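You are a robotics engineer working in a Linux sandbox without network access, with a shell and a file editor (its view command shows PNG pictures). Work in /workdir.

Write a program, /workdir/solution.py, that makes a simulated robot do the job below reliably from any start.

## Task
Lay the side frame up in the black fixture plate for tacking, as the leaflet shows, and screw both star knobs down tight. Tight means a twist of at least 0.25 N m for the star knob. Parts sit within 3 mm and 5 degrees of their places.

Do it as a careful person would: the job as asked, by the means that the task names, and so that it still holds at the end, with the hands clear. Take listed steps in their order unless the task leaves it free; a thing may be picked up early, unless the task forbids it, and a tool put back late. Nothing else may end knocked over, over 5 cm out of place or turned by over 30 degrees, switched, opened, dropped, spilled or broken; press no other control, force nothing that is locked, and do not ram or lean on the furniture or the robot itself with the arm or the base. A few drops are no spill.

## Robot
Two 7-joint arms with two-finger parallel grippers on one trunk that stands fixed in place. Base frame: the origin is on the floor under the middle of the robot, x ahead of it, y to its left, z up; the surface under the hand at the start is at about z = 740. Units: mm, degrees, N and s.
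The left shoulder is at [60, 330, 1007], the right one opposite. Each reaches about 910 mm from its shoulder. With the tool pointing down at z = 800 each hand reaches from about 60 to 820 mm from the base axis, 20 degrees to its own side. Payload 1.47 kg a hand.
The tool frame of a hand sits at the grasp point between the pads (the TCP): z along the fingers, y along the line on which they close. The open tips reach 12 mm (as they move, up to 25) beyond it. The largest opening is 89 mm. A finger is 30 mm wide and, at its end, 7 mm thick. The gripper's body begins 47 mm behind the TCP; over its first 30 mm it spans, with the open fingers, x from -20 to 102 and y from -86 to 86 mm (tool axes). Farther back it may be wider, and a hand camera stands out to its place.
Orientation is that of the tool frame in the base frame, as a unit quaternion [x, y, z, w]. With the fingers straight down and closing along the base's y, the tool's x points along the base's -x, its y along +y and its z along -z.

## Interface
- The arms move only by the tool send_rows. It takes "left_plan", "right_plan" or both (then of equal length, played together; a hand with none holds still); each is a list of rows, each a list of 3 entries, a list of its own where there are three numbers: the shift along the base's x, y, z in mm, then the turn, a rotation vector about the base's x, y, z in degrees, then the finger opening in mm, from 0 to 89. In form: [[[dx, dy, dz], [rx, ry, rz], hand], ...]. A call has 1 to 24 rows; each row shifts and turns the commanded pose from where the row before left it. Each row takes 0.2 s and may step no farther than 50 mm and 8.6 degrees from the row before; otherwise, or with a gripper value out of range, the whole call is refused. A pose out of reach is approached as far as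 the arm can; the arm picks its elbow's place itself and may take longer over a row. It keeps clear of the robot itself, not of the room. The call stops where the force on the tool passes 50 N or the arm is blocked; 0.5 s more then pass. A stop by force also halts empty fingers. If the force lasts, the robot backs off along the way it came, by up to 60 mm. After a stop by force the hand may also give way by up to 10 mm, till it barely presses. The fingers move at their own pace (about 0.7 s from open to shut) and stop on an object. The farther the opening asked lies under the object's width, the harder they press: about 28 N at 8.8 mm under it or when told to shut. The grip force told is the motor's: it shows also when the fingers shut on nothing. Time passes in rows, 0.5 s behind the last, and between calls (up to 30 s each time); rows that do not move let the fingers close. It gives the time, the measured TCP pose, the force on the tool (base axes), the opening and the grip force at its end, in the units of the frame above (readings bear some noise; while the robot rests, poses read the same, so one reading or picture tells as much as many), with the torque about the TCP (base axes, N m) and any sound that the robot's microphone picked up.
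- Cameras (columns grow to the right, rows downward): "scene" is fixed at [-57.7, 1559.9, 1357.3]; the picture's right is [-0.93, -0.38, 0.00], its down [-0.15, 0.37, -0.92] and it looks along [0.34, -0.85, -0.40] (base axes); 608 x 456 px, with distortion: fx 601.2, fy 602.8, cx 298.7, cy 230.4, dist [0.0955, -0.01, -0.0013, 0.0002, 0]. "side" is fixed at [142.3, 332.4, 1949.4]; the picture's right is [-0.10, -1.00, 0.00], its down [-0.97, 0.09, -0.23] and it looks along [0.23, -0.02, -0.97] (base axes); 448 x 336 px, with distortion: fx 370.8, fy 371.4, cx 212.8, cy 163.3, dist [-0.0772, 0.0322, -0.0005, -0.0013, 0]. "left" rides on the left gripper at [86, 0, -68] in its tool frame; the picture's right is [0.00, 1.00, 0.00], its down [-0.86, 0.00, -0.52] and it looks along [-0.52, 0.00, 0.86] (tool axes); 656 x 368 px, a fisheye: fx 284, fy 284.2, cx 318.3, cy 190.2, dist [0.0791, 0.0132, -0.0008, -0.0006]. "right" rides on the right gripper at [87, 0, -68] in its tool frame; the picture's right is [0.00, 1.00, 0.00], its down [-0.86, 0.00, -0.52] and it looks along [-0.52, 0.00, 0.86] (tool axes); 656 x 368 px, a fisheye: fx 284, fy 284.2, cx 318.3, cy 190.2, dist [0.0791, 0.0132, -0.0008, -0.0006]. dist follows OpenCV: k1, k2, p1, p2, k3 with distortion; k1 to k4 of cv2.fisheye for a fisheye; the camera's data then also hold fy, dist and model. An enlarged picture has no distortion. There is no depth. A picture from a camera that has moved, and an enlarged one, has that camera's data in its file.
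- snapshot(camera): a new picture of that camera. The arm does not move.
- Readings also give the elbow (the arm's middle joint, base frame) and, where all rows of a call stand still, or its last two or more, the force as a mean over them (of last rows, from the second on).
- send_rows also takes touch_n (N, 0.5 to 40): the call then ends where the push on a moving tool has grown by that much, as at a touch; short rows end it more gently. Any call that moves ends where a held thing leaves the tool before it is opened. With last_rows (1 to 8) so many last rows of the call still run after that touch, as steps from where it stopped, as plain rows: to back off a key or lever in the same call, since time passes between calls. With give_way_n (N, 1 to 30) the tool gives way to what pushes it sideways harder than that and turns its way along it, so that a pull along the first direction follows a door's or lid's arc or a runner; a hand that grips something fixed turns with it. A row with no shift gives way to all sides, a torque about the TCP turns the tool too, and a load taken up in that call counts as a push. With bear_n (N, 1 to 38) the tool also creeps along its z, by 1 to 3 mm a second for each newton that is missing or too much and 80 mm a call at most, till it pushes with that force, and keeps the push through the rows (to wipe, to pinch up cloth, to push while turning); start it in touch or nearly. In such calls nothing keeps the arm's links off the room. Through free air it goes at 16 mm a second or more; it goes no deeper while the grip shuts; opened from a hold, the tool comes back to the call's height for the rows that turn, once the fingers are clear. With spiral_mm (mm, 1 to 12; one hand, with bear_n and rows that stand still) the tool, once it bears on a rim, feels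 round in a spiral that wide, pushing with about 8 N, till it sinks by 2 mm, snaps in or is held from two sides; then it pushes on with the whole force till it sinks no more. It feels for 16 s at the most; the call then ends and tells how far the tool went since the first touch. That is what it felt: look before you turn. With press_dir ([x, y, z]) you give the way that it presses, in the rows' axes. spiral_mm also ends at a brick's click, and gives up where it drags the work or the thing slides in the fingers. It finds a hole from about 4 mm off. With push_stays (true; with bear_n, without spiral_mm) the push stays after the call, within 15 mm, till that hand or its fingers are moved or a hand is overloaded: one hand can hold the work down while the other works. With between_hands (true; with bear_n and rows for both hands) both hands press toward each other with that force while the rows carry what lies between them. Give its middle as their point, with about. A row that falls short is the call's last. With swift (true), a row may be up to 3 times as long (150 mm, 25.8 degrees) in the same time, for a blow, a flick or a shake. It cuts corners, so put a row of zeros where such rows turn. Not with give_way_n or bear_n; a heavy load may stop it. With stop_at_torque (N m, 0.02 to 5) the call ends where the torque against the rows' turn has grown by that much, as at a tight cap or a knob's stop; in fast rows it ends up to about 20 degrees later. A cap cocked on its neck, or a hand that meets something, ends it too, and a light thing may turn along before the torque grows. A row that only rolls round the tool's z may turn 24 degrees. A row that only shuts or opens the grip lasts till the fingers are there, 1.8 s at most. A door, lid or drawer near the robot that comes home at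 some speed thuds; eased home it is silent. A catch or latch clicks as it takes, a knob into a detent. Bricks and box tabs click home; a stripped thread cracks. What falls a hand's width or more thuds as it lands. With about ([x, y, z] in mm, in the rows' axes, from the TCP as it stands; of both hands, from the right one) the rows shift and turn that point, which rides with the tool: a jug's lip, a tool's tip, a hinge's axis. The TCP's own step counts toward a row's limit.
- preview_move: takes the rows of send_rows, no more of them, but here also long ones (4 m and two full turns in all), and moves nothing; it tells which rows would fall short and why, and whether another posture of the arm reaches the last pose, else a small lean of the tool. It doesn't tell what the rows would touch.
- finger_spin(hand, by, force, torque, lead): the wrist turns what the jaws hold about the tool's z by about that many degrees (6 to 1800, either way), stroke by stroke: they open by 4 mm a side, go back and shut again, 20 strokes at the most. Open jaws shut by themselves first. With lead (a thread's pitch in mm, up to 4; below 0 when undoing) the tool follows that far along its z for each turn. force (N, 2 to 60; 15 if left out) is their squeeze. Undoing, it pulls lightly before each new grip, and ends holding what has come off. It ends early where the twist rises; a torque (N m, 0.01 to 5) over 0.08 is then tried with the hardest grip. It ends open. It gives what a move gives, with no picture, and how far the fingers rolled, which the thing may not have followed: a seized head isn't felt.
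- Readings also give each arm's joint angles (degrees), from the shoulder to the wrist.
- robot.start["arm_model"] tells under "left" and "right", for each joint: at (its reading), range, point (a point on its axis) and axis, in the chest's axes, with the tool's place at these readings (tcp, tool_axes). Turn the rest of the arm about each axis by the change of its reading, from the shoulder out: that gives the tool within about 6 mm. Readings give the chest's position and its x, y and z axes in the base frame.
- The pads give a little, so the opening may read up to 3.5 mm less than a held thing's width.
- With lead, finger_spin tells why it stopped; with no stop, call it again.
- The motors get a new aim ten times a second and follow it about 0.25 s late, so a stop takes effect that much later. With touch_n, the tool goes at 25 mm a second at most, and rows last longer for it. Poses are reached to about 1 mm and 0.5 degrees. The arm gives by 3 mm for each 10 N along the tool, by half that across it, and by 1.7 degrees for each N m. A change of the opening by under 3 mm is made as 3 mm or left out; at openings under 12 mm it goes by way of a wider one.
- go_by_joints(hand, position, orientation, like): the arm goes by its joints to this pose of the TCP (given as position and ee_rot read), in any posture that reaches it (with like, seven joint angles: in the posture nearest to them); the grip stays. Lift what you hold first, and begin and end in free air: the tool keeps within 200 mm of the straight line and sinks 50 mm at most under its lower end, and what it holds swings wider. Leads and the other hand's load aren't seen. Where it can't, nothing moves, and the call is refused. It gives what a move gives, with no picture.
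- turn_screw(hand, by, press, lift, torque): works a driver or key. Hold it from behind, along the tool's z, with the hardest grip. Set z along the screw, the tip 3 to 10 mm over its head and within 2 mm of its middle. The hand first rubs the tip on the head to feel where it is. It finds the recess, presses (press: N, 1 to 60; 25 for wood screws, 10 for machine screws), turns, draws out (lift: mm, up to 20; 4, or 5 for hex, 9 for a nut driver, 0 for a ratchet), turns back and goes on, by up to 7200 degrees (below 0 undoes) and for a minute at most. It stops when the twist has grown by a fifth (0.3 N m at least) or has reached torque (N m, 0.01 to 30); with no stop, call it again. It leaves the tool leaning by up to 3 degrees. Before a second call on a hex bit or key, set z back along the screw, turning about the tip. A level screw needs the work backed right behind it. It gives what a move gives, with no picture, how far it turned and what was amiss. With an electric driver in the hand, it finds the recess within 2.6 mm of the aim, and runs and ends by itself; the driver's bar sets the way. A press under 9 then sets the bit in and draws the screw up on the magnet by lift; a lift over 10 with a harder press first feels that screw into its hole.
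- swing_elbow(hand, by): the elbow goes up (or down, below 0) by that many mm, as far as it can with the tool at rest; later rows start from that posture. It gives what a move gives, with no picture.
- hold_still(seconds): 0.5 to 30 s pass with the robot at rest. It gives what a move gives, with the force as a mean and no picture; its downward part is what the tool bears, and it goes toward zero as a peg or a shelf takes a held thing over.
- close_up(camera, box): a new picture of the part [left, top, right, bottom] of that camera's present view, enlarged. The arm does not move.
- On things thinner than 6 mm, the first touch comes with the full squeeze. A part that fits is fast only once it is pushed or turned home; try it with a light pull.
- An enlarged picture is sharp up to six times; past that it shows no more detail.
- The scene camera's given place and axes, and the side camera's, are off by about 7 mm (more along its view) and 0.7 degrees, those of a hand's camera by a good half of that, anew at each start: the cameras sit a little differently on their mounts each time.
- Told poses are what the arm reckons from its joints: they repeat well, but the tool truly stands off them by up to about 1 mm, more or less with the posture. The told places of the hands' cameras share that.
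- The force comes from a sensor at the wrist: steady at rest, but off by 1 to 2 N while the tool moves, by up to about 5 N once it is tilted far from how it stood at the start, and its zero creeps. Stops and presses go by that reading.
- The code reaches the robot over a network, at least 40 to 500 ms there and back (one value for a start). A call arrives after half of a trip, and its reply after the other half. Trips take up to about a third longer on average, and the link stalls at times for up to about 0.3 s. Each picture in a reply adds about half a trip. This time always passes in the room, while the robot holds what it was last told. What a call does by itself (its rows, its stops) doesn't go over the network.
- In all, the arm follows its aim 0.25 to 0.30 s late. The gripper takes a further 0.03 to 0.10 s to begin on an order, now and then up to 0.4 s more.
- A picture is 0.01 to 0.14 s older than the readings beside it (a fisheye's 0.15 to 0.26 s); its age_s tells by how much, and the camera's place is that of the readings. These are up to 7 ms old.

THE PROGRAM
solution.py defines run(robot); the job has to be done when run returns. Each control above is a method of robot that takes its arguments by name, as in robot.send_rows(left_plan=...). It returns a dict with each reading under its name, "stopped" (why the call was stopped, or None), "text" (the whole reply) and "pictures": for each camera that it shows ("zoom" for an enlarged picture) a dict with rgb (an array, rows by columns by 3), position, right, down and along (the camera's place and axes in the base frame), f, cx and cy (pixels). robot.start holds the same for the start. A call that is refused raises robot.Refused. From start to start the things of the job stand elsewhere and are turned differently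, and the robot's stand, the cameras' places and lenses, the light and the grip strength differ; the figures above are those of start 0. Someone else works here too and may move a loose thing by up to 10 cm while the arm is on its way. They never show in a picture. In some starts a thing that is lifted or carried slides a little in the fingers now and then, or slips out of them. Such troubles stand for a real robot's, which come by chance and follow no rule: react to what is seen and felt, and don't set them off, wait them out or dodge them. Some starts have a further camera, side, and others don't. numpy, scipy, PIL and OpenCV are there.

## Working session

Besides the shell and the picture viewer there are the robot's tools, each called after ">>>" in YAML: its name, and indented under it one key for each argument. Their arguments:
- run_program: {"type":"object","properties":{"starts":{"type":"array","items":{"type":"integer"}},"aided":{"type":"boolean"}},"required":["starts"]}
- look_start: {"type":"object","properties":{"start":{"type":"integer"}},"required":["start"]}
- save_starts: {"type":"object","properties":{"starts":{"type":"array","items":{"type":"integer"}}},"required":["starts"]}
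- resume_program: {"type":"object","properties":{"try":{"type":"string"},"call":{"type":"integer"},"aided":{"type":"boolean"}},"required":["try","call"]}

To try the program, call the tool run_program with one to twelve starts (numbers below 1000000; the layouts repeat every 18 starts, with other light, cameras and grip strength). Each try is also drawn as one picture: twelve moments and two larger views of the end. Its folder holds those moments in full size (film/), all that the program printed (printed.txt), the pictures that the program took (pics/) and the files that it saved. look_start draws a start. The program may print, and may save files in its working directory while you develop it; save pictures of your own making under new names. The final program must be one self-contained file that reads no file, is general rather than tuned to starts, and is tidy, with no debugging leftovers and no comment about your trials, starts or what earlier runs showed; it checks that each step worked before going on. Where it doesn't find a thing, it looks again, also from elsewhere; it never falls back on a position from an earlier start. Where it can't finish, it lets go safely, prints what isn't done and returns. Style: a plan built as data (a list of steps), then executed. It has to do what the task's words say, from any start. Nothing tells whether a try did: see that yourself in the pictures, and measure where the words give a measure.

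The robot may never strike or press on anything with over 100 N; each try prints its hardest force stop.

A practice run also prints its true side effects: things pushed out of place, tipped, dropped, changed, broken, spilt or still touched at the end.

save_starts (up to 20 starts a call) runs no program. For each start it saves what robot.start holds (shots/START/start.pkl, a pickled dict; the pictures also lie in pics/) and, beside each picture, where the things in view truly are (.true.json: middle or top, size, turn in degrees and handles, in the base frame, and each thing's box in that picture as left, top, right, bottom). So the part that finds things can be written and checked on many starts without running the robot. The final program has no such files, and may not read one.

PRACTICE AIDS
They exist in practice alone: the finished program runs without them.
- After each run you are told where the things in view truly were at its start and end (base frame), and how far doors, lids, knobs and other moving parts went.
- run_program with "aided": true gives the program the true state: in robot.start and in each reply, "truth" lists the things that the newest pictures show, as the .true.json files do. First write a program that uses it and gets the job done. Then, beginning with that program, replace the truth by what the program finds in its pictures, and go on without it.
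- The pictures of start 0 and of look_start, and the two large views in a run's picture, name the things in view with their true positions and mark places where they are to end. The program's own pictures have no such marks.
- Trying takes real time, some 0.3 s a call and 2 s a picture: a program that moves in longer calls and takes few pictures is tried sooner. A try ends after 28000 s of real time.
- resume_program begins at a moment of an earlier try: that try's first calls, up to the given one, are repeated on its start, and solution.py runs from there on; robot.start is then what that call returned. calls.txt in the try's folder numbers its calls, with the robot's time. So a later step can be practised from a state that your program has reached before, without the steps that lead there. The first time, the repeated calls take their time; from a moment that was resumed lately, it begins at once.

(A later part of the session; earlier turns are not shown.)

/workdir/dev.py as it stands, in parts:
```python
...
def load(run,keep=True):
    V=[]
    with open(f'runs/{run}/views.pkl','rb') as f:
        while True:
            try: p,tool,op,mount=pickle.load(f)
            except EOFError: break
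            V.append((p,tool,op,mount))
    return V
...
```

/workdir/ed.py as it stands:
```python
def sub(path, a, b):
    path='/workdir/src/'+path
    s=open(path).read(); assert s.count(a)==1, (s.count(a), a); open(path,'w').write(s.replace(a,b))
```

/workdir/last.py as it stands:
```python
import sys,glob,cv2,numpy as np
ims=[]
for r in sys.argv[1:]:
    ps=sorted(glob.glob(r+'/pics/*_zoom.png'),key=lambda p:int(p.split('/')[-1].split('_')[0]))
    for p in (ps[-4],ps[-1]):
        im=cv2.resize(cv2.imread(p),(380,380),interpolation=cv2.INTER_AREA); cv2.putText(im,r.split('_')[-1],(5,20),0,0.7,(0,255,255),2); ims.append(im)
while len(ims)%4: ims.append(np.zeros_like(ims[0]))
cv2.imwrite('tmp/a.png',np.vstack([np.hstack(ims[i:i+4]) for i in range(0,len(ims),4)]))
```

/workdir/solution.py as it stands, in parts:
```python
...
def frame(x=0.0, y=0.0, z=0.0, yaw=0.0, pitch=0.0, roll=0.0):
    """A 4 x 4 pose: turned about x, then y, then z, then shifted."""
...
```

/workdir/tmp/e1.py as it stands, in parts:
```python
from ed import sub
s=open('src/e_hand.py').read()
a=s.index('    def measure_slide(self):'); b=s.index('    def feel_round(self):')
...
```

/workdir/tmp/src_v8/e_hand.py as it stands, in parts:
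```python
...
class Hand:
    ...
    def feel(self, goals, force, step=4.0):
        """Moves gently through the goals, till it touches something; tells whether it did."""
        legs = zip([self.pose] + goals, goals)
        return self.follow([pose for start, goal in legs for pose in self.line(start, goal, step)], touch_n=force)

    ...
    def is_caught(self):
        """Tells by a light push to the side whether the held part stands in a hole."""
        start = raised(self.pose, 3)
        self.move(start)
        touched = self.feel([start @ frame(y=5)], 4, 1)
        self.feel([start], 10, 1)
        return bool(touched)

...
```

View /workdir/tmp/a.png

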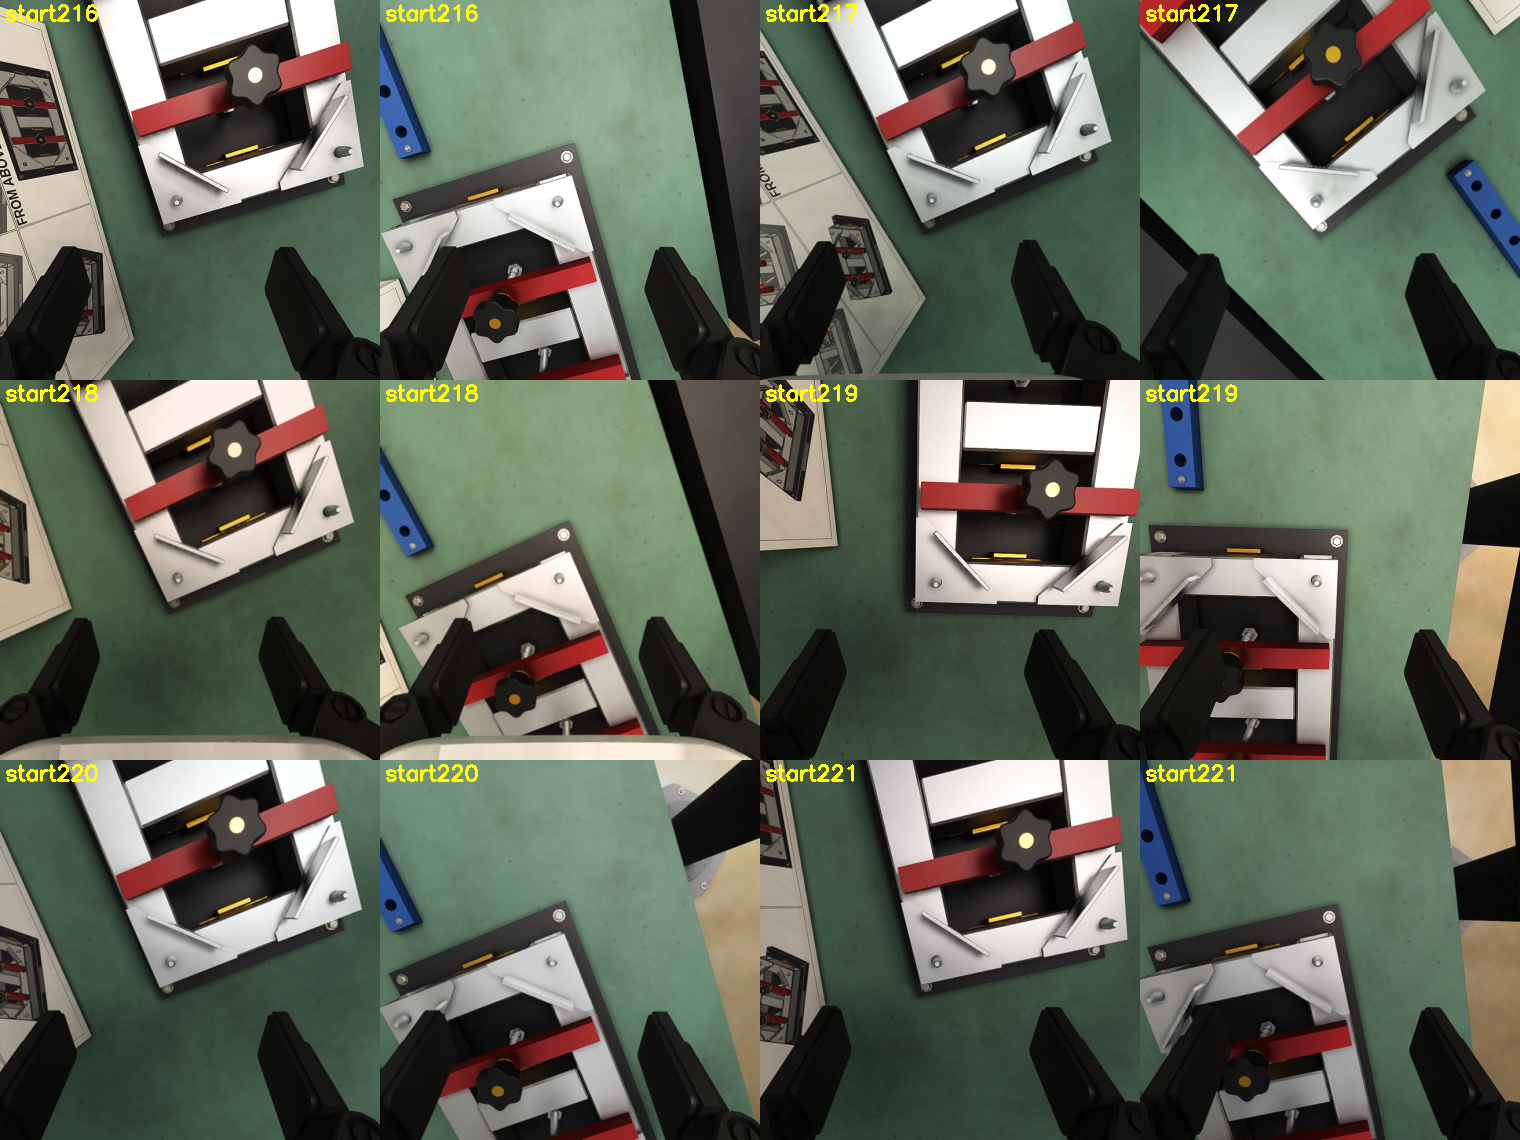

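```bash
cd /workdir && sed -n 50,135p runs/032_start219/calls.txt | awk '{printf "%s:%s:%s  ", $1,$2,substr($4,1,5)}'; echo; grep -n close_up runs/032_start219/calls.txt | sed -n 17,45p | awk '{printf "%s %s | ", $1,$2}'; echo; python3 - <<'E'
import json,glob
for p in sorted(glob.glob('/workdir/runs/032_start219/pics/*_zoom.json'))[15:45]:
    j=json.load(open(p)); print(p[-14:], [round(x) for x in j['position']], [round(x,2) for x in j['along']])
E
```

```text
50:130.9:send_  51:132.3:send_  52:136.0:send_  53:137.0:send_  54:137.9:send_  55:138.9:send_  56:140.0:send_  57:141.6:send_  58:144.1:send_  59:147.6:send_  60:148.7:send_  61:150.2:send_  62:160.1:send_  63:161.7:go_by  64:162.6:send_  65:164.0:send_  66:164.2:close  67:168.1:send_  68:168.3:close  69:169.6:send_  70:171.1:send_  71:175.3:send_  72:176.2:send_  73:177.2:send_  74:178.1:send_  75:179.4:send_  76:181.3:send_  77:186.8:send_  78:189.1:send_  79:190.6:send_  80:191.7:send_  81:193.7:send_  82:195.2:send_  83:196.6:send_  84:197.5:send_  85:198.5:send_  86:199.4:send_  87:200.4:send_  88:203.3:send_  89:204.4:send_  90:206.2:send_  91:207.7:send_  92:209.1:send_  93:210.2:send_  94:213.1:send_  95:214.2:send_  96:216.2:send_  97:217.7:send_  98:219.1:send_  99:220.2:send_  100:221.3:send_  101:224.1:send_  102:225.2:send_  103:227.0:send_  104:228.5:send_  105:229.9:send_  106:231.0:send_  107:232.0:send_  108:232.9:send_  109:235.6:send_  110:236.8:send_  111:238.7:send_  112:240.3:send_  113:241.6:send_  114:242.8:send_  115:243.7:send_  116:244.7:send_  117:247.3:send_  118:248.5:send_  119:250.4:send_  120:252.2:send_  121:253.5:send_  122:254.7:send_  123:255.6:send_  124:258.4:send_  125:259.6:send_  126:261.4:send_  127:262.9:send_  128:264.2:send_  129:265.4:send_  130:266.3:send_  131:269.1:send_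  132:270.3:send_  133:272.2:send_  134:274.0:send_  135:275.3:send_  
47:47 124.3 | 49:49 129.7 | 66:66 164.2 | 68:68 168.3 | 150:150 303.6 | 154:154 309.8 | 158:158 315.8 | 160:160 324.7 | 162:162 327.7 | 181:181 360.0 | 183:183 366.9 | 185:185 369.3 | 198:198 395.4 | 200:200 402.0 | 202:202 404.8 | 224:224 445.2 | 228:228 455.5 | 230:230 457.6 | 314:314 595.0 | 316:316 598.8 | 318:318 602.6 | 320:320 611.8 | 322:322 615.5 | 369:369 687.5 | 373:373 699.0 | 375:375 701.8 | 395:395 740.7 | 399:399 750.5 | 401:401 753.4 | 
/054_zoom.json [695, -179, 1190] [-0.0, -0.0, -1.0]
/060_zoom.json [424, 376, 958] [-0.0, 0.0, -1.0]
/063_zoom.json [502, 375, 890] [-0.51, 0.0, -0.86]
/083_zoom.json [510, -71, 971] [-0.0, 0.01, -1.0]
/085_zoom.json [569, -133, 932] [-0.36, 0.37, -0.86]
/178_zoom.json [634, 351, 966] [-0.0, 0.19, -0.98]
/182_zoom.json [721, 388, 948] [-0.44, 0.01, -0.9]
/187_zoom.json [633, 302, 948] [0.0, 0.44, -0.9]
/189_zoom.json [675, 475, 972] [-0.0, 0.0, -1.0]
/191_zoom.json [760, 500, 931] [-0.5, -0.14, -0.86]
/212_zoom.json [672, 389, 965] [-0.19, 0.0, -0.98]
/214_zoom.json [702, 39, 971] [0.0, 0.0, -1.0]
/217_zoom.json [756, 4, 955] [-0.24, 0.14, -0.96]
/231_zoom.json [666, 91, 966] [-0.17, 0.09, -0.98]
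/233_zoom.json [626, -221, 971] [0.0, 0.0, -1.0]
/235_zoom.json [653, -252, 967] [-0.05, 0.05, -1.0]
/259_zoom.json [500, 415, 965] [-0.14, -0.13, -0.98]
/263_zoom.json [768, -118, 970] [-0.01, 0.0, -1.0]
/265_zoom.json [784, -130, 975] [0.11, -0.06, -0.99]
/354_zoom.json [441, 91, 965] [0.17, 0.09, -0.98]
/357_zoom.json [518, 34, 949] [-0.22, 0.38, -0.9]
/359_zoom.json [399, 66, 949] [0.38, 0.22, -0.9]
/361_zoom.json [400, 100, 973] [-0.01, -0.0, -1.0]
/363_zoom.json [471, 56, 931] [-0.45, 0.26, -0.86]
/412_zoom.json [507, 90, 965] [-0.17, 0.1, -0.98]
/416_zoom.json [538, 731, 1067] [-0.0, 0.0, -1.0]
/419_zoom.json [624, 745, 904] [-0.51, -0.08, -0.85]
/440_zoom.json [633, 197, 1086] [-0.0, 0.19, -0.98]
/444_zoom.json [505, 609, 1069] [-0.01, -0.0, -1.0]
/446_zoom.json [590, 610, 904] [-0.52, 0.0, -0.86]
```

```bash
cd /workdir && cat > tmp/diag.py <<'E'
import numpy as np
def run(robot):
    s=robot.start
    for side in ("left","right"):
        print(side, s.get(side+"_position"), s.get(side+"_ee_rot"), s.get(side+"_opening"), s.get(side+"_wrist_force"), s.get("stopped"))
    side="left" if s["left_opening"]<20 else "right"
    r=robot.close_up(camera=side, box=[238,120,398,280])
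    r=robot.snapshot(camera=side)
    tr=r.get("truth")
    if isinstance(tr,dict): tr=tr.get("things",tr)
    for t in tr or []:
        if "pin" in t.get("name",""): print({k:v for k,v in t.items() if k!="box"})
E
cp tmp/diag.py solution.py
```

```text
(no output)
```

>>> resume_program:
  try: "032_start219"
  call: 78
  aided: true

```text
start 219: the program ran to its end; ended at 190 s after 2 calls; force stops 0; side effects: fx pin0 is still touched; picture: runs/033_start219/film.png
truly, at the start (base frame, mm): locating pin middle [510.0, -71.0, 782.0], turned 91.0 degrees; corner gusset middle [387.0, 535.0, 751.0], turned -93.0 degrees; locating pin middle [767.0, -118.0, 782.0], turned -139.0 degrees; corner gusset middle [490.0, 491.0, 751.0], turned -86.0 degrees; locating pin middle [703.0, 38.0, 782.0], turned -73.0 degrees; corner gusset middle [619.0, 504.0, 751.0], turned 155.0 degrees; locating pin middle [625.0, -221.0, 782.0], turned 130.0 degrees; corner gusset middle [358.0, 243.0, 751.0], turned -135.0 degrees; short cross tube middle [368.0, -16.0, 760.0], turned 0.0 degrees; short cross tube middle [415.0, -80.0, 760.0], turned 0.0 degrees; short cross tube middle [467.0, -141.0, 760.0], turned 2.0 degrees; drilled rail middle [505.0, 610.0, 760.0], turned 0.0 degrees; clamp bar middle [528.0, 33.0, 747.0], turned 178.0 degrees; thrust collar middle [342.0, 344.0, 746.0], turned -85.0 degrees; drilled rail middle [539.0, 732.0, 760.0], turned 10.0 degrees; clamp bar middle [572.0, -80.0, 747.0], turned -90.0 degrees
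truly, at the end (base frame, mm): locating pin middle [635.0, 391.0, 789.0], turned 135.0 degrees; corner gusset middle [387.0, 535.0, 751.0], turned -93.0 degrees; locating pin middle [767.0, -118.0, 782.0], turned -139.0 degrees; corner gusset middle [490.0, 491.0, 751.0], turned -86.0 degrees; locating pin middle [703.0, 38.0, 782.0], turned -73.0 degrees; corner gusset middle [619.0, 504.0, 751.0], turned 155.0 degrees; locating pin middle [625.0, -221.0, 782.0], turned 130.0 degrees; corner gusset middle [358.0, 243.0, 751.0], turned -135.0 degrees; short cross tube middle [368.0, -16.0, 760.0], turned 0.0 degrees; short cross tube middle [415.0, -80.0, 760.0], turned 0.0 degrees; short cross tube middle [467.0, -141.0, 760.0], turned 2.0 degrees; drilled rail middle [505.0, 610.0, 760.0], turned 0.0 degrees; clamp bar middle [528.0, 33.0, 747.0], turned 178.0 degrees; thrust collar middle [342.0, 344.0, 746.0], turned -85.0 degrees; drilled rail middle [539.0, 732.0, 760.0], turned 10.0 degrees; clamp bar middle [572.0, -80.0, 747.0], turned -90.0 degrees
left [635.3, 389.3, 839.8] [1.0, 0.002, 0.0, -0.001] 9.6 [-1.3, -0.4, 2.5] None
right [299.3, -640.1, 1070.6] [0.907, 0.421, 0.0, -0.001] 88.8 [-0.1, 0.0, 0.0] None
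{'name': 'locating pin', 'centre': [635.0, 391.0, 789.0], 'size': [22.0, 22.0, 84.0], 'yaw': 135.0, 'tilt': 0, 'foot_top_z': [747.0, 831.0]}
{'name': 'locating pin', 'centre': [767.0, -118.0, 782.0], 'size': [22.0, 22.0, 84.0], 'yaw': -139.0, 'tilt': 0, 'foot_top_z': [740.0, 824.0]}
{'name': 'locating pin', 'centre': [703.0, 38.0, 782.0], 'size': [22.0, 22.0, 84.0], 'yaw': -73.0, 'tilt': 0, 'foot_top_z': [740.0, 824.0]}
{'name': 'locating pin', 'centre': [625.0, -221.0, 782.0], 'size': [22.0, 22.0, 84.0], 'yaw': 130.0, 'tilt': 0, 'foot_top_z': [740.0, 824.0]}
```

```bash
cd /workdir && cp tmp/solution_final1.py solution.py; ls runs | tail -3; ls runs/033*/pics | tail
```

```text
032_start220
032_start221
033_start219
100_zoom.json
100_zoom.png
101_left.json
101_left.png
```

```bash
cd /workdir && cat > tmp/diag.py <<'E'
import numpy as np
def run(robot):
    s=robot.start
    side="left" if s["left_opening"]<20 else "right"
    def go(rows, **o):
        r=robot.send_rows(**{side+"_plan":[[list(map(float,d)),[0,0,0],0.0] for d in rows]}, **o)
        print(r[side+"_position"], r[side+"_wrist_force"], r[side+"_moment"], r[side+"_opening"], (r["stopped"] or "")[:60]); return r
    from scipy.spatial.transform import Rotation
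    R=Rotation.from_quat(s[side+"_ee_rot"]).as_matrix(); y=R[:,1]*[1,1,0]
    print(s[side+"_position"], y)
    r0=go([[0,0,3],[0,0,0]]); p0=np.array(r0[side+"_position"])
    for sign in (1,-1):
        for far in (5,10):
            r=go([sign*y]*far, touch_n=4)
            print("  moved",np.round((np.array(r[side+"_position"])-p0)@y,1))
            d=p0-np.array(r[side+"_position"]); go([d/8]*8, touch_n=10)
    r=robot.snapshot(camera=side)
    tr=r.get("truth")
    if isinstance(tr,dict): tr=tr.get("things",tr)
    for t in tr or []:
        if "pin" in t.get("name",""): print({k:v for k,v in t.items() if k!="box"})
E
cp tmp/diag.py solution.py; python3 - <<'E'
import cv2,numpy as np
a=cv2.imread('/workdir/runs/033_start219/pics/100_zoom.png'); b=cv2.imread('/workdir/runs/033_start219/pics/101_left.png')
a=cv2.resize(a,(368,368)); cv2.imwrite('/workdir/tmp/a.png',np.hstack([a,b]))
E
```

```text
(no output)
```

>>> resume_program:
  try: "032_start219"
  call: 78
  aided: true

```text
start 219: the program ran to its end; ended at 208 s after 10 calls; force stops 0; side effects: fx pin0 is still touched; picture: runs/034_start219/film.png
truly, at the start (base frame, mm): locating pin middle [510.0, -71.0, 782.0], turned 91.0 degrees; corner gusset middle [387.0, 535.0, 751.0], turned -93.0 degrees; locating pin middle [767.0, -118.0, 782.0], turned -139.0 degrees; corner gusset middle [490.0, 491.0, 751.0], turned -86.0 degrees; locating pin middle [703.0, 38.0, 782.0], turned -73.0 degrees; corner gusset middle [619.0, 504.0, 751.0], turned 155.0 degrees; locating pin middle [625.0, -221.0, 782.0], turned 130.0 degrees; corner gusset middle [358.0, 243.0, 751.0], turned -135.0 degrees; short cross tube middle [368.0, -16.0, 760.0], turned 0.0 degrees; short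 cross tube middle [415.0, -80.0, 760.0], turned 0.0 degrees; short cross tube middle [467.0, -141.0, 760.0], turned 2.0 degrees; drilled rail middle [505.0, 610.0, 760.0], turned 0.0 degrees; clamp bar middle [528.0, 33.0, 747.0], turned 178.0 degrees; thrust collar middle [342.0, 344.0, 746.0], turned -85.0 degrees; drilled rail middle [539.0, 732.0, 760.0], turned 10.0 degrees; clamp bar middle [572.0, -80.0, 747.0], turned -90.0 degrees
truly, at the end (base frame, mm): locating pin middle [635.0, 391.0, 789.0], turned 135.0 degrees; corner gusset middle [387.0, 535.0, 751.0], turned -93.0 degrees; locating pin middle [767.0, -118.0, 782.0], turned -139.0 degrees; corner gusset middle [490.0, 491.0, 751.0], turned -86.0 degrees; locating pin middle [703.0, 38.0, 782.0], turned -73.0 degrees; corner gusset middle [619.0, 504.0, 751.0], turned 155.0 degrees; locating pin middle [625.0, -221.0, 782.0], turned 130.0 degrees; corner gusset middle [358.0, 243.0, 751.0], turned -135.0 degrees; short cross tube middle [368.0, -16.0, 760.0], turned 0.0 degrees; short cross tube middle [415.0, -80.0, 760.0], turned 0.0 degrees; short cross tube middle [467.0, -141.0, 760.0], turned 2.0 degrees; drilled rail middle [505.0, 610.0, 760.0], turned 0.0 degrees; clamp bar middle [528.0, 33.0, 747.0], turned 178.0 degrees; thrust collar middle [342.0, 344.0, 746.0], turned -85.0 degrees; drilled rail middle [539.0, 732.0, 760.0], turned 10.0 degrees; clamp bar middle [572.0, -80.0, 747.0], turned -90.0 degrees
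[635.3, 389.3, 839.8] [ 0.00399998 -0.99999    -0.        ]
[634.3, 389.9, 840.4] [-0.2, -0.5, -1.0] [-0.01, -0.03, -0.01] 9.6 
[634.6, 386.1, 840.9] [-0.4, 2.5, -0.5] [0.21, -0.02, 0.0] 9.6 
  moved 3.8
[634.6, 388.5, 840.3] [0.1, -0.7, -0.3] [0.01, -0.03, 0.0] 9.6 
[634.8, 385.5, 840.6] [-0.5, 1.4, -0.3] [0.12, -0.03, 0.01] 9.9 stopped in row 8 (left hand): the force on the tool changed 
  moved 4.4
[634.1, 389.4, 840.3] [-0.1, -1.4, -0.4] [-0.02, -0.09, 0.0] 9.6 
[634.4, 392.5, 840.8] [-0.8, -3.6, 0.7] [-0.2, -0.04, -0.01] 9.9 
  moved -2.6
[634.2, 392.0, 840.7] [-0.4, -1.5, 2.4] [-0.03, -0.07, 0.0] 9.9 
[633.9, 393.4, 840.6] [0.1, -1.4, 0.6] [-0.03, -0.05, 0.0] 9.9 stopped in row 7 (left hand): the force on the tool changed 
  moved -3.5
[633.6, 390.5, 840.2] [-0.3, -0.1, 0.1] [0.05, -0.04, 0.0] 9.6 
{'name': 'locating pin', 'centre': [634.0, 391.0, 789.0], 'size': [22.0, 22.0, 84.0], 'yaw': 135.0, 'tilt': 1, 'foot_top_z': [747.0, 831.0]}
{'name': 'locating pin', 'centre': [767.0, -118.0, 782.0], 'size': [22.0, 22.0, 84.0], 'yaw': -139.0, 'tilt': 0, 'foot_top_z': [740.0, 824.0]}
{'name': 'locating pin', 'centre': [703.0, 38.0, 782.0], 'size': [22.0, 22.0, 84.0], 'yaw': -73.0, 'tilt': 0, 'foot_top_z': [740.0, 824.0]}
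{'name': 'locating pin', 'centre': [625.0, -221.0, 782.0], 'size': [22.0, 22.0, 84.0], 'yaw': 130.0, 'tilt': 0, 'foot_top_z': [740.0, 824.0]}
```

View /workdir/tmp/a.png

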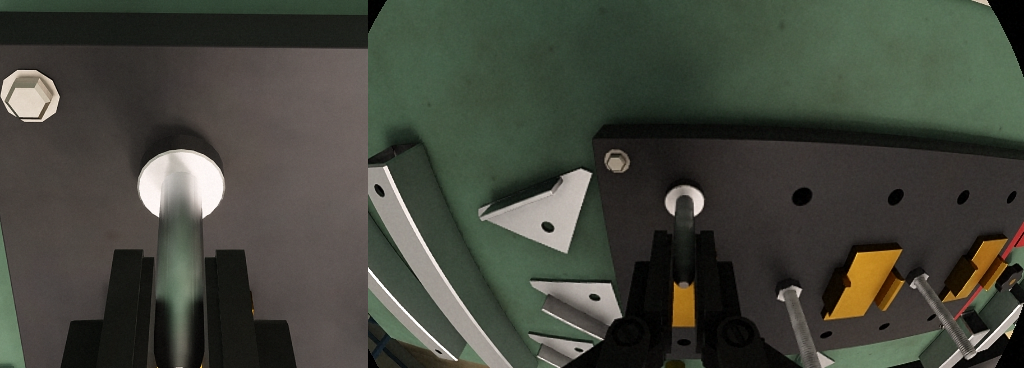

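```bash
cd /workdir && python3 - <<'E'
from ed import sub
sub('e_hand.py','touched = self.feel([start @ frame(y=5)], 4, 1)','touched = self.feel([start @ frame(y=11)], 4, 1)')
E
./build.sh final && python3 lint.py; md5sum solution.py; cp solution.py tmp/solution_final2.py
```

```text
1892 /workdir/solution.py
unused run
unused top run
572e85a5739b50f1c80ca3f84bafabf8  solution.py
```

>>> run_program:
  starts: [222,223,224,225,226,227]
  aided: false

```text
start 222: the program ran to its end; ended at 1440 s after 711 calls; force stops 0; side effects: none; picture: runs/035_start222/film.png
truly, at the start (base frame, mm): locating pin middle [589.0, 113.0, 782.0], turned -92.0 degrees; corner gusset middle [265.0, 488.0, 751.0], turned -33.0 degrees; locating pin middle [411.0, -275.0, 782.0], turned 119.0 degrees; corner gusset middle [391.0, 506.0, 751.0], turned -74.0 degrees; locating pin middle [554.0, 26.0, 782.0], turned 60.0 degrees; corner gusset middle [584.0, 496.0, 751.0], turned 178.0 degrees; locating pin middle [580.0, -233.0, 782.0], turned 95.0 degrees; corner gusset middle [279.0, 247.0, 751.0], turned -131.0 degrees; short cross tube middle [282.0, -7.0, 760.0], turned -5.0 degrees; short cross tube middle [314.0, -129.0, 760.0], turned 9.0 degrees; short cross tube middle [321.0, -226.0, 760.0], turned 141.0 degrees; drilled rail middle [402.0, 603.0, 760.0], turned 1.0 degrees; clamp bar middle [423.0, -88.0, 747.0], turned -95.0 degrees; thrust collar middle [486.0, 520.0, 746.0], turned 107.0 degrees; drilled rail middle [446.0, 785.0, 760.0], turned 139.0 degrees; clamp bar middle [469.0, -86.0, 747.0], turned -90.0 degrees
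truly, at the end (base frame, mm): locating pin middle [375.0, 390.0, 789.0], turned -176.0 degrees; corner gusset middle [395.0, 370.0, 824.0], turned 90.0 degrees; locating pin middle [535.0, 390.0, 789.0], turned 165.0 degrees; corner gusset middle [515.0, 370.0, 824.0], turned 0.0 degrees; locating pin middle [535.0, 110.0, 789.0], turned 60.0 degrees; corner gusset middle [516.0, 130.0, 824.0], turned -91.0 degrees; locating pin middle [375.0, 110.0, 789.0], turned 108.0 degrees; corner gusset middle [395.0, 130.0, 824.0], turned 180.0 degrees; short cross tube middle [455.0, 251.0, 793.0], turned 0.0 degrees; short cross tube middle [454.0, 110.0, 793.0], turned 0.0 degrees; short cross tube middle [455.0, 390.0, 793.0], turned -180.0 degrees; drilled rail middle [535.0, 250.0, 793.0], turned -90.0 degrees; clamp bar middle [456.0, 313.0, 820.0], turned 0.0 degrees; thrust collar middle [455.0, 313.0, 833.0], turned 77.0 degrees; drilled rail middle [375.0, 251.0, 793.0], turned 90.0 degrees; clamp bar middle [455.0, 188.0, 820.0], turned 0.0 degrees
pin (-80, 140): the pin is no longer where it was
gusset (80, 140): something near the gusset has been moved

start 223: the program ran to its end; ended at 1342 s after 643 calls; force stops 0; side effects: none; picture: runs/035_start223/film.png
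truly, at the start (base frame, mm): locating pin middle [607.0, -104.0, 782.0], turned -140.0 degrees; corner gusset middle [276.0, 517.0, 751.0], turned 77.0 degrees; locating pin middle [498.0, -71.0, 782.0], turned 20.0 degrees; corner gusset middle [380.0, 529.0, 751.0], turned -91.0 degrees; locating pin middle [230.0, -216.0, 782.0], turned 137.0 degrees; corner gusset middle [557.0, 497.0, 751.0], turned -142.0 degrees; locating pin middle [473.0, -174.0, 782.0], turned -130.0 degrees; corner gusset middle [266.0, 259.0, 751.0], turned 2.0 degrees; short cross tube middle [323.0, -20.0, 760.0], turned 6.0 degrees; short cross tube middle [281.0, -146.0, 760.0], turned 9.0 degrees; short cross tube middle [374.0, -271.0, 760.0], turned 167.0 degrees; drilled rail middle [398.0, 608.0, 760.0], turned 0.0 degrees; clamp bar middle [419.0, -64.0, 747.0], turned -93.0 degrees; thrust collar middle [227.0, 400.0, 746.0], turned 128.0 degrees; drilled rail middle [448.0, 726.0, 760.0], turned -1.0 degrees; clamp bar middle [622.0, 34.0, 747.0], turned -91.0 degrees
truly, at the end (base frame, mm): locating pin middle [375.0, 110.0, 789.0], turned -140.0 degrees; corner gusset middle [516.0, 370.0, 824.0], turned 0.0 degrees; locating pin middle [535.0, 110.0, 789.0], turned 39.0 degrees; corner gusset middle [395.0, 370.0, 824.0], turned 90.0 degrees; locating pin middle [535.0, 390.0, 789.0], turned -144.0 degrees; corner gusset middle [516.0, 131.0, 824.0], turned -90.0 degrees; locating pin middle [375.0, 390.0, 789.0], turned -69.0 degrees; corner gusset middle [396.0, 129.0, 824.0], turned 180.0 degrees; short cross tube middle [454.0, 251.0, 793.0], turned 0.0 degrees; short cross tube middle [455.0, 111.0, 793.0], turned 0.0 degrees; short cross tube middle [455.0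, 390.0, 793.0], turned 180.0 degrees; drilled rail middle [536.0, 250.0, 793.0], turned -90.0 degrees; clamp bar middle [456.0, 313.0, 820.0], turned 0.0 degrees; thrust collar middle [455.0, 189.0, 833.0], turned 84.0 degrees; drilled rail middle [375.0, 250.0, 793.0], turned -90.0 degrees; clamp bar middle [456.0, 189.0, 820.0], turned 0.0 degrees
gusset (80, -140): the gusset slipped out of the fingers

start 224: the program ran to its end; ended at 1218 s after 597 calls; force stops 0; side effects: none; picture: runs/035_start224/film.png
truly, at the start (base frame, mm): locating pin middle [656.0, -193.0, 782.0], turned -115.0 degrees; corner gusset middle [381.0, 414.0, 751.0], turned -111.0 degrees; locating pin middle [569.0, -50.0, 782.0], turned -14.0 degrees; corner gusset middle [491.0, 460.0, 751.0], turned -93.0 degrees; locating pin middle [616.0, -18.0, 782.0], turned 52.0 degrees; corner gusset middle [602.0, 454.0, 751.0], turned -83.0 degrees; locating pin middle [691.0, 22.0, 782.0], turned -54.0 degrees; corner gusset middle [358.0, 194.0, 751.0], turned -48.0 degrees; short cross tube middle [391.0, -47.0, 760.0], turned 27.0 degrees; short cross tube middle [398.0, -163.0, 760.0], turned -15.0 degrees; short cross tube middle [424.0, -254.0, 760.0], turned 19.0 degrees; drilled rail middle [505.0, 560.0, 760.0], turned 0.0 degrees; clamp bar middle [522.0, -111.0, 747.0], turned -89.0 degrees; thrust collar middle [386.0, 284.0, 746.0], turned 95.0 degrees; drilled rail middle [471.0, 738.0, 760.0], turned -43.0 degrees; clamp bar middle [675.0, -264.0, 747.0], turned 11.0 degrees
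truly, at the end (base frame, mm): locating pin middle [475.0, 60.0, 789.0], turned -77.0 degrees; corner gusset middle [616.0, 80.0, 824.0], turned -90.0 degrees; locating pin middle [635.0, 60.0, 789.0], turned 1.0 degrees; corner gusset middle [495.0, 319.0, 824.0], turned 90.0 degrees; locating pin middle [635.0, 340.0, 789.0], turned 80.0 degrees; corner gusset middle [495.0, 79.0, 824.0], turned -180.0 degrees; locating pin middle [475.0, 340.0, 789.0], turned -22.0 degrees; corner gusset middle [615.0, 320.0, 824.0], turned 0.0 degrees; short cross tube middle [555.0, 200.0, 793.0], turned 0.0 degrees; short cross tube middle [556.0, 340.0, 793.0], turned 0.0 degrees; short cross tube middle [556.0, 61.0, 793.0], turned 0.0 degrees; drilled rail middle [636.0, 200.0, 793.0], turned -90.0 degrees; clamp bar middle [555.0, 262.0, 820.0], turned 0.0 degrees; thrust collar middle [555.0, 138.0, 833.0], turned 97.0 degrees; drilled rail middle [474.0, 199.0, 793.0], turned -90.0 degrees; clamp bar middle [555.0, 138.0, 820.0], turned 0.0 degrees

start 225: the program ran to its end; ended at 1250 s after 621 calls; force stops 0; side effects: none; picture: runs/035_start225/film.png
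truly, at the start (base frame, mm): locating pin middle [685.0, -74.0, 782.0], turned -112.0 degrees; corner gusset middle [324.0, 416.0, 751.0], turned 110.0 degrees; locating pin middle [655.0, -262.0, 782.0], turned 173.0 degrees; corner gusset middle [452.0, 417.0, 751.0], turned 25.0 degrees; locating pin middle [665.0, 48.0, 782.0], turned -159.0 degrees; corner gusset middle [595.0, 411.0, 751.0], turned 105.0 degrees; locating pin middle [660.0, -153.0, 782.0], turned -48.0 degrees; corner gusset middle [321.0, 198.0, 751.0], turned -33.0 degrees; short cross tube middle [358.0, -52.0, 760.0], turned 103.0 degrees; short cross tube middle [339.0, -179.0, 760.0], turned -23.0 degrees; short cross tube middle [346.0, -320.0, 760.0], turned -149.0 degrees; drilled rail middle [420.0, 534.0, 760.0], turned -5.0 degrees; clamp bar middle [444.0, -140.0, 747.0], turned -82.0 degrees; thrust collar middle [261.0, 312.0, 746.0], turned -172.0 degrees; drilled rail middle [607.0, 665.0, 760.0], turned 178.0 degrees; clamp bar middle [520.0, -208.0, 747.0], turned -84.0 degrees
truly, at the end (base frame, mm): locating pin middle [585.0, 10.0, 789.0], turned -111.0 degrees; corner gusset middle [445.0, 271.0, 824.0], turned 90.0 degrees; locating pin middle [425.0, 11.0, 789.0], turned -165.0 degrees; corner gusset middle [565.0, 270.0, 824.0], turned 0.0 degrees; locating pin middle [585.0, 290.0, 789.0], turned -144.0 degrees; corner gusset middle [445.0, 30.0, 824.0], turned 180.0 degrees; locating pin middle [425.0, 291.0, 789.0], turned 15.0 degrees; corner gusset middle [565.0, 30.0, 824.0], turned -90.0 degrees; short cross tube middle [506.0, 11.0, 793.0], turned 180.0 degrees; short cross tube middle [506.0, 291.0, 793.0], turned 0.0 degrees; short cross tube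 middle [506.0, 151.0, 793.0], turned 0.0 degrees; drilled rail middle [425.0, 151.0, 793.0], turned -90.0 degrees; clamp bar middle [506.0, 213.0, 820.0], turned 0.0 degrees; thrust collar middle [505.0, 89.0, 833.0], turned 173.0 degrees; drilled rail middle [585.0, 150.0, 793.0], turned 90.0 degrees; clamp bar middle [506.0, 89.0, 820.0], turned 0.0 degrees
cross tube (0, -140): the cross tube slipped out of the fingers

start 226: the program ran to its end; ended at 1403 s after 656 calls; force stops 0; side effects: none; picture: runs/035_start226/film.png
truly, at the start (base frame, mm): locating pin middle [421.0, -11.0, 782.0], turned 36.0 degrees; corner gusset middle [264.0, 480.0, 751.0], turned -91.0 degrees; locating pin middle [212.0, -148.0, 782.0], turned 69.0 degrees; corner gusset middle [419.0, 434.0, 751.0], turned 7.0 degrees; locating pin middle [589.0, -4.0, 782.0], turned 25.0 degrees; corner gusset middle [550.0, 460.0, 751.0], turned 126.0 degrees; locating pin middle [654.0, -102.0, 782.0], turned 53.0 degrees; corner gusset middle [289.0, 234.0, 751.0], turned 10.0 degrees; short cross tube middle [269.0, -35.0, 760.0], turned -176.0 degrees; short cross tube middle [312.0, -113.0, 760.0], turned -6.0 degrees; short cross tube middle [366.0, -213.0, 760.0], turned -8.0 degrees; drilled rail middle [430.0, 592.0, 760.0], turned -10.0 degrees; clamp bar middle [377.0, -291.0, 747.0], turned -168.0 degrees; thrust collar middle [281.0, 148.0, 746.0], turned -109.0 degrees; drilled rail middle [377.0, 726.0, 760.0], turned -14.0 degrees; clamp bar middle [479.0, -140.0, 747.0], turned -90.0 degrees
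truly, at the end (base frame, mm): locating pin middle [535.0, 341.0, 789.0], turned 78.0 degrees; corner gusset middle [395.0, 80.0, 824.0], turned 180.0 degrees; locating pin middle [375.0, 340.0, 789.0], turned 141.0 degrees; corner gusset middle [515.0, 321.0, 824.0], turned 0.0 degrees; locating pin middle [535.0, 61.0, 789.0], turned 18.0 degrees; corner gusset middle [515.0, 81.0, 824.0], turned -90.0 degrees; locating pin middle [375.0, 60.0, 789.0], turned 51.0 degrees; corner gusset middle [395.0, 320.0, 824.0], turned 90.0 degrees; short cross tube middle [455.0, 60.0, 793.0], turned 180.0 degrees; short cross tube middle [454.0, 201.0, 793.0], turned 0.0 degrees; short cross tube middle [456.0, 340.0, 793.0], turned 0.0 degrees; drilled rail middle [535.0, 201.0, 793.0], turned -90.0 degrees; clamp bar middle [456.0, 262.0, 820.0], turned 0.0 degrees; thrust collar middle [455.0, 263.0, 833.0], turned -84.0 degrees; drilled rail middle [375.0, 201.0, 793.0], turned -90.0 degrees; clamp bar middle [455.0, 138.0, 820.0], turned 0.0 degrees
rail (80, 0): the rail is no longer where it was
clamp bar (0, 62): the clamp bar slipped out of the fingers

start 227: the program ran to its end; ended at 1353 s after 642 calls; force stops 0; side effects: none; picture: runs/035_start227/film.png
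truly, at the start (base frame, mm): locating pin middle [350.0, -265.0, 782.0], turned 64.0 degrees; corner gusset middle [294.0, 447.0, 751.0], turned 178.0 degrees; locating pin middle [603.0, -29.0, 782.0], turned 31.0 degrees; corner gusset middle [428.0, 438.0, 751.0], turned -117.0 degrees; locating pin middle [623.0, -102.0, 782.0], turned -84.0 degrees; corner gusset middle [676.0, 329.0, 751.0], turned -94.0 degrees; locating pin middle [584.0, 40.0, 782.0], turned 17.0 degrees; corner gusset middle [258.0, 114.0, 751.0], turned -5.0 degrees; short cross tube middle [304.0, -111.0, 760.0], turned 4.0 degrees; short cross tube middle [315.0, -177.0, 760.0], turned -6.0 degrees; short cross tube middle [349.0, -378.0, 760.0], turned 115.0 degrees; drilled rail middle [395.0, 536.0, 760.0], turned 3.0 degrees; clamp bar middle [636.0, -333.0, 747.0], turned 169.0 degrees; thrust collar middle [256.0, 272.0, 746.0], turned -1.0 degrees; drilled rail middle [383.0, 655.0, 760.0], turned -169.0 degrees; clamp bar middle [440.0, -240.0, 747.0], turned -86.0 degrees
truly, at the end (base frame, mm): locating pin middle [535.0, 10.0, 789.0], turned 102.0 degrees; corner gusset middle [394.0, 269.0, 824.0], turned 90.0 degrees; locating pin middle [535.0, 290.0, 789.0], turned 66.0 degrees; corner gusset middle [395.0, 29.0, 824.0], turned -180.0 degrees; locating pin middle [375.0, 10.0, 789.0], turned -105.0 degrees; corner gusset middle [515.0, 30.0, 824.0], turned -90.0 degrees; locating pin middle [375.0, 290.0, 789.0], turned 40.0 degrees; corner gusset middle [515.0, 269.0, 824.0], turned 0.0 degrees; short cross tube middle [456.0, 150.0, 793.0], turned 0.0 degrees; short cross tube middle [455.0, 290.0, 793.0], turned 0.0 degrees; short cross tube middle [455.0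, 10.0, 793.0], turned -180.0 degrees; drilled rail middle [535.0, 149.0, 793.0], turned -90.0 degrees; clamp bar middle [455.0, 89.0, 820.0], turned 180.0 degrees; thrust collar middle [454.0, 88.0, 833.0], turned 0.0 degrees; drilled rail middle [374.0, 149.0, 793.0], turned 90.0 degrees; clamp bar middle [454.0, 212.0, 820.0], turned 0.0 degrees
gusset (80, -140): the gusset slipped out of the fingers
gusset (-80, 140): the gusset slipped out of the fingers
```

```bash
cd /workdir && python3 last.py runs/035*
```

```text
(no output)
```

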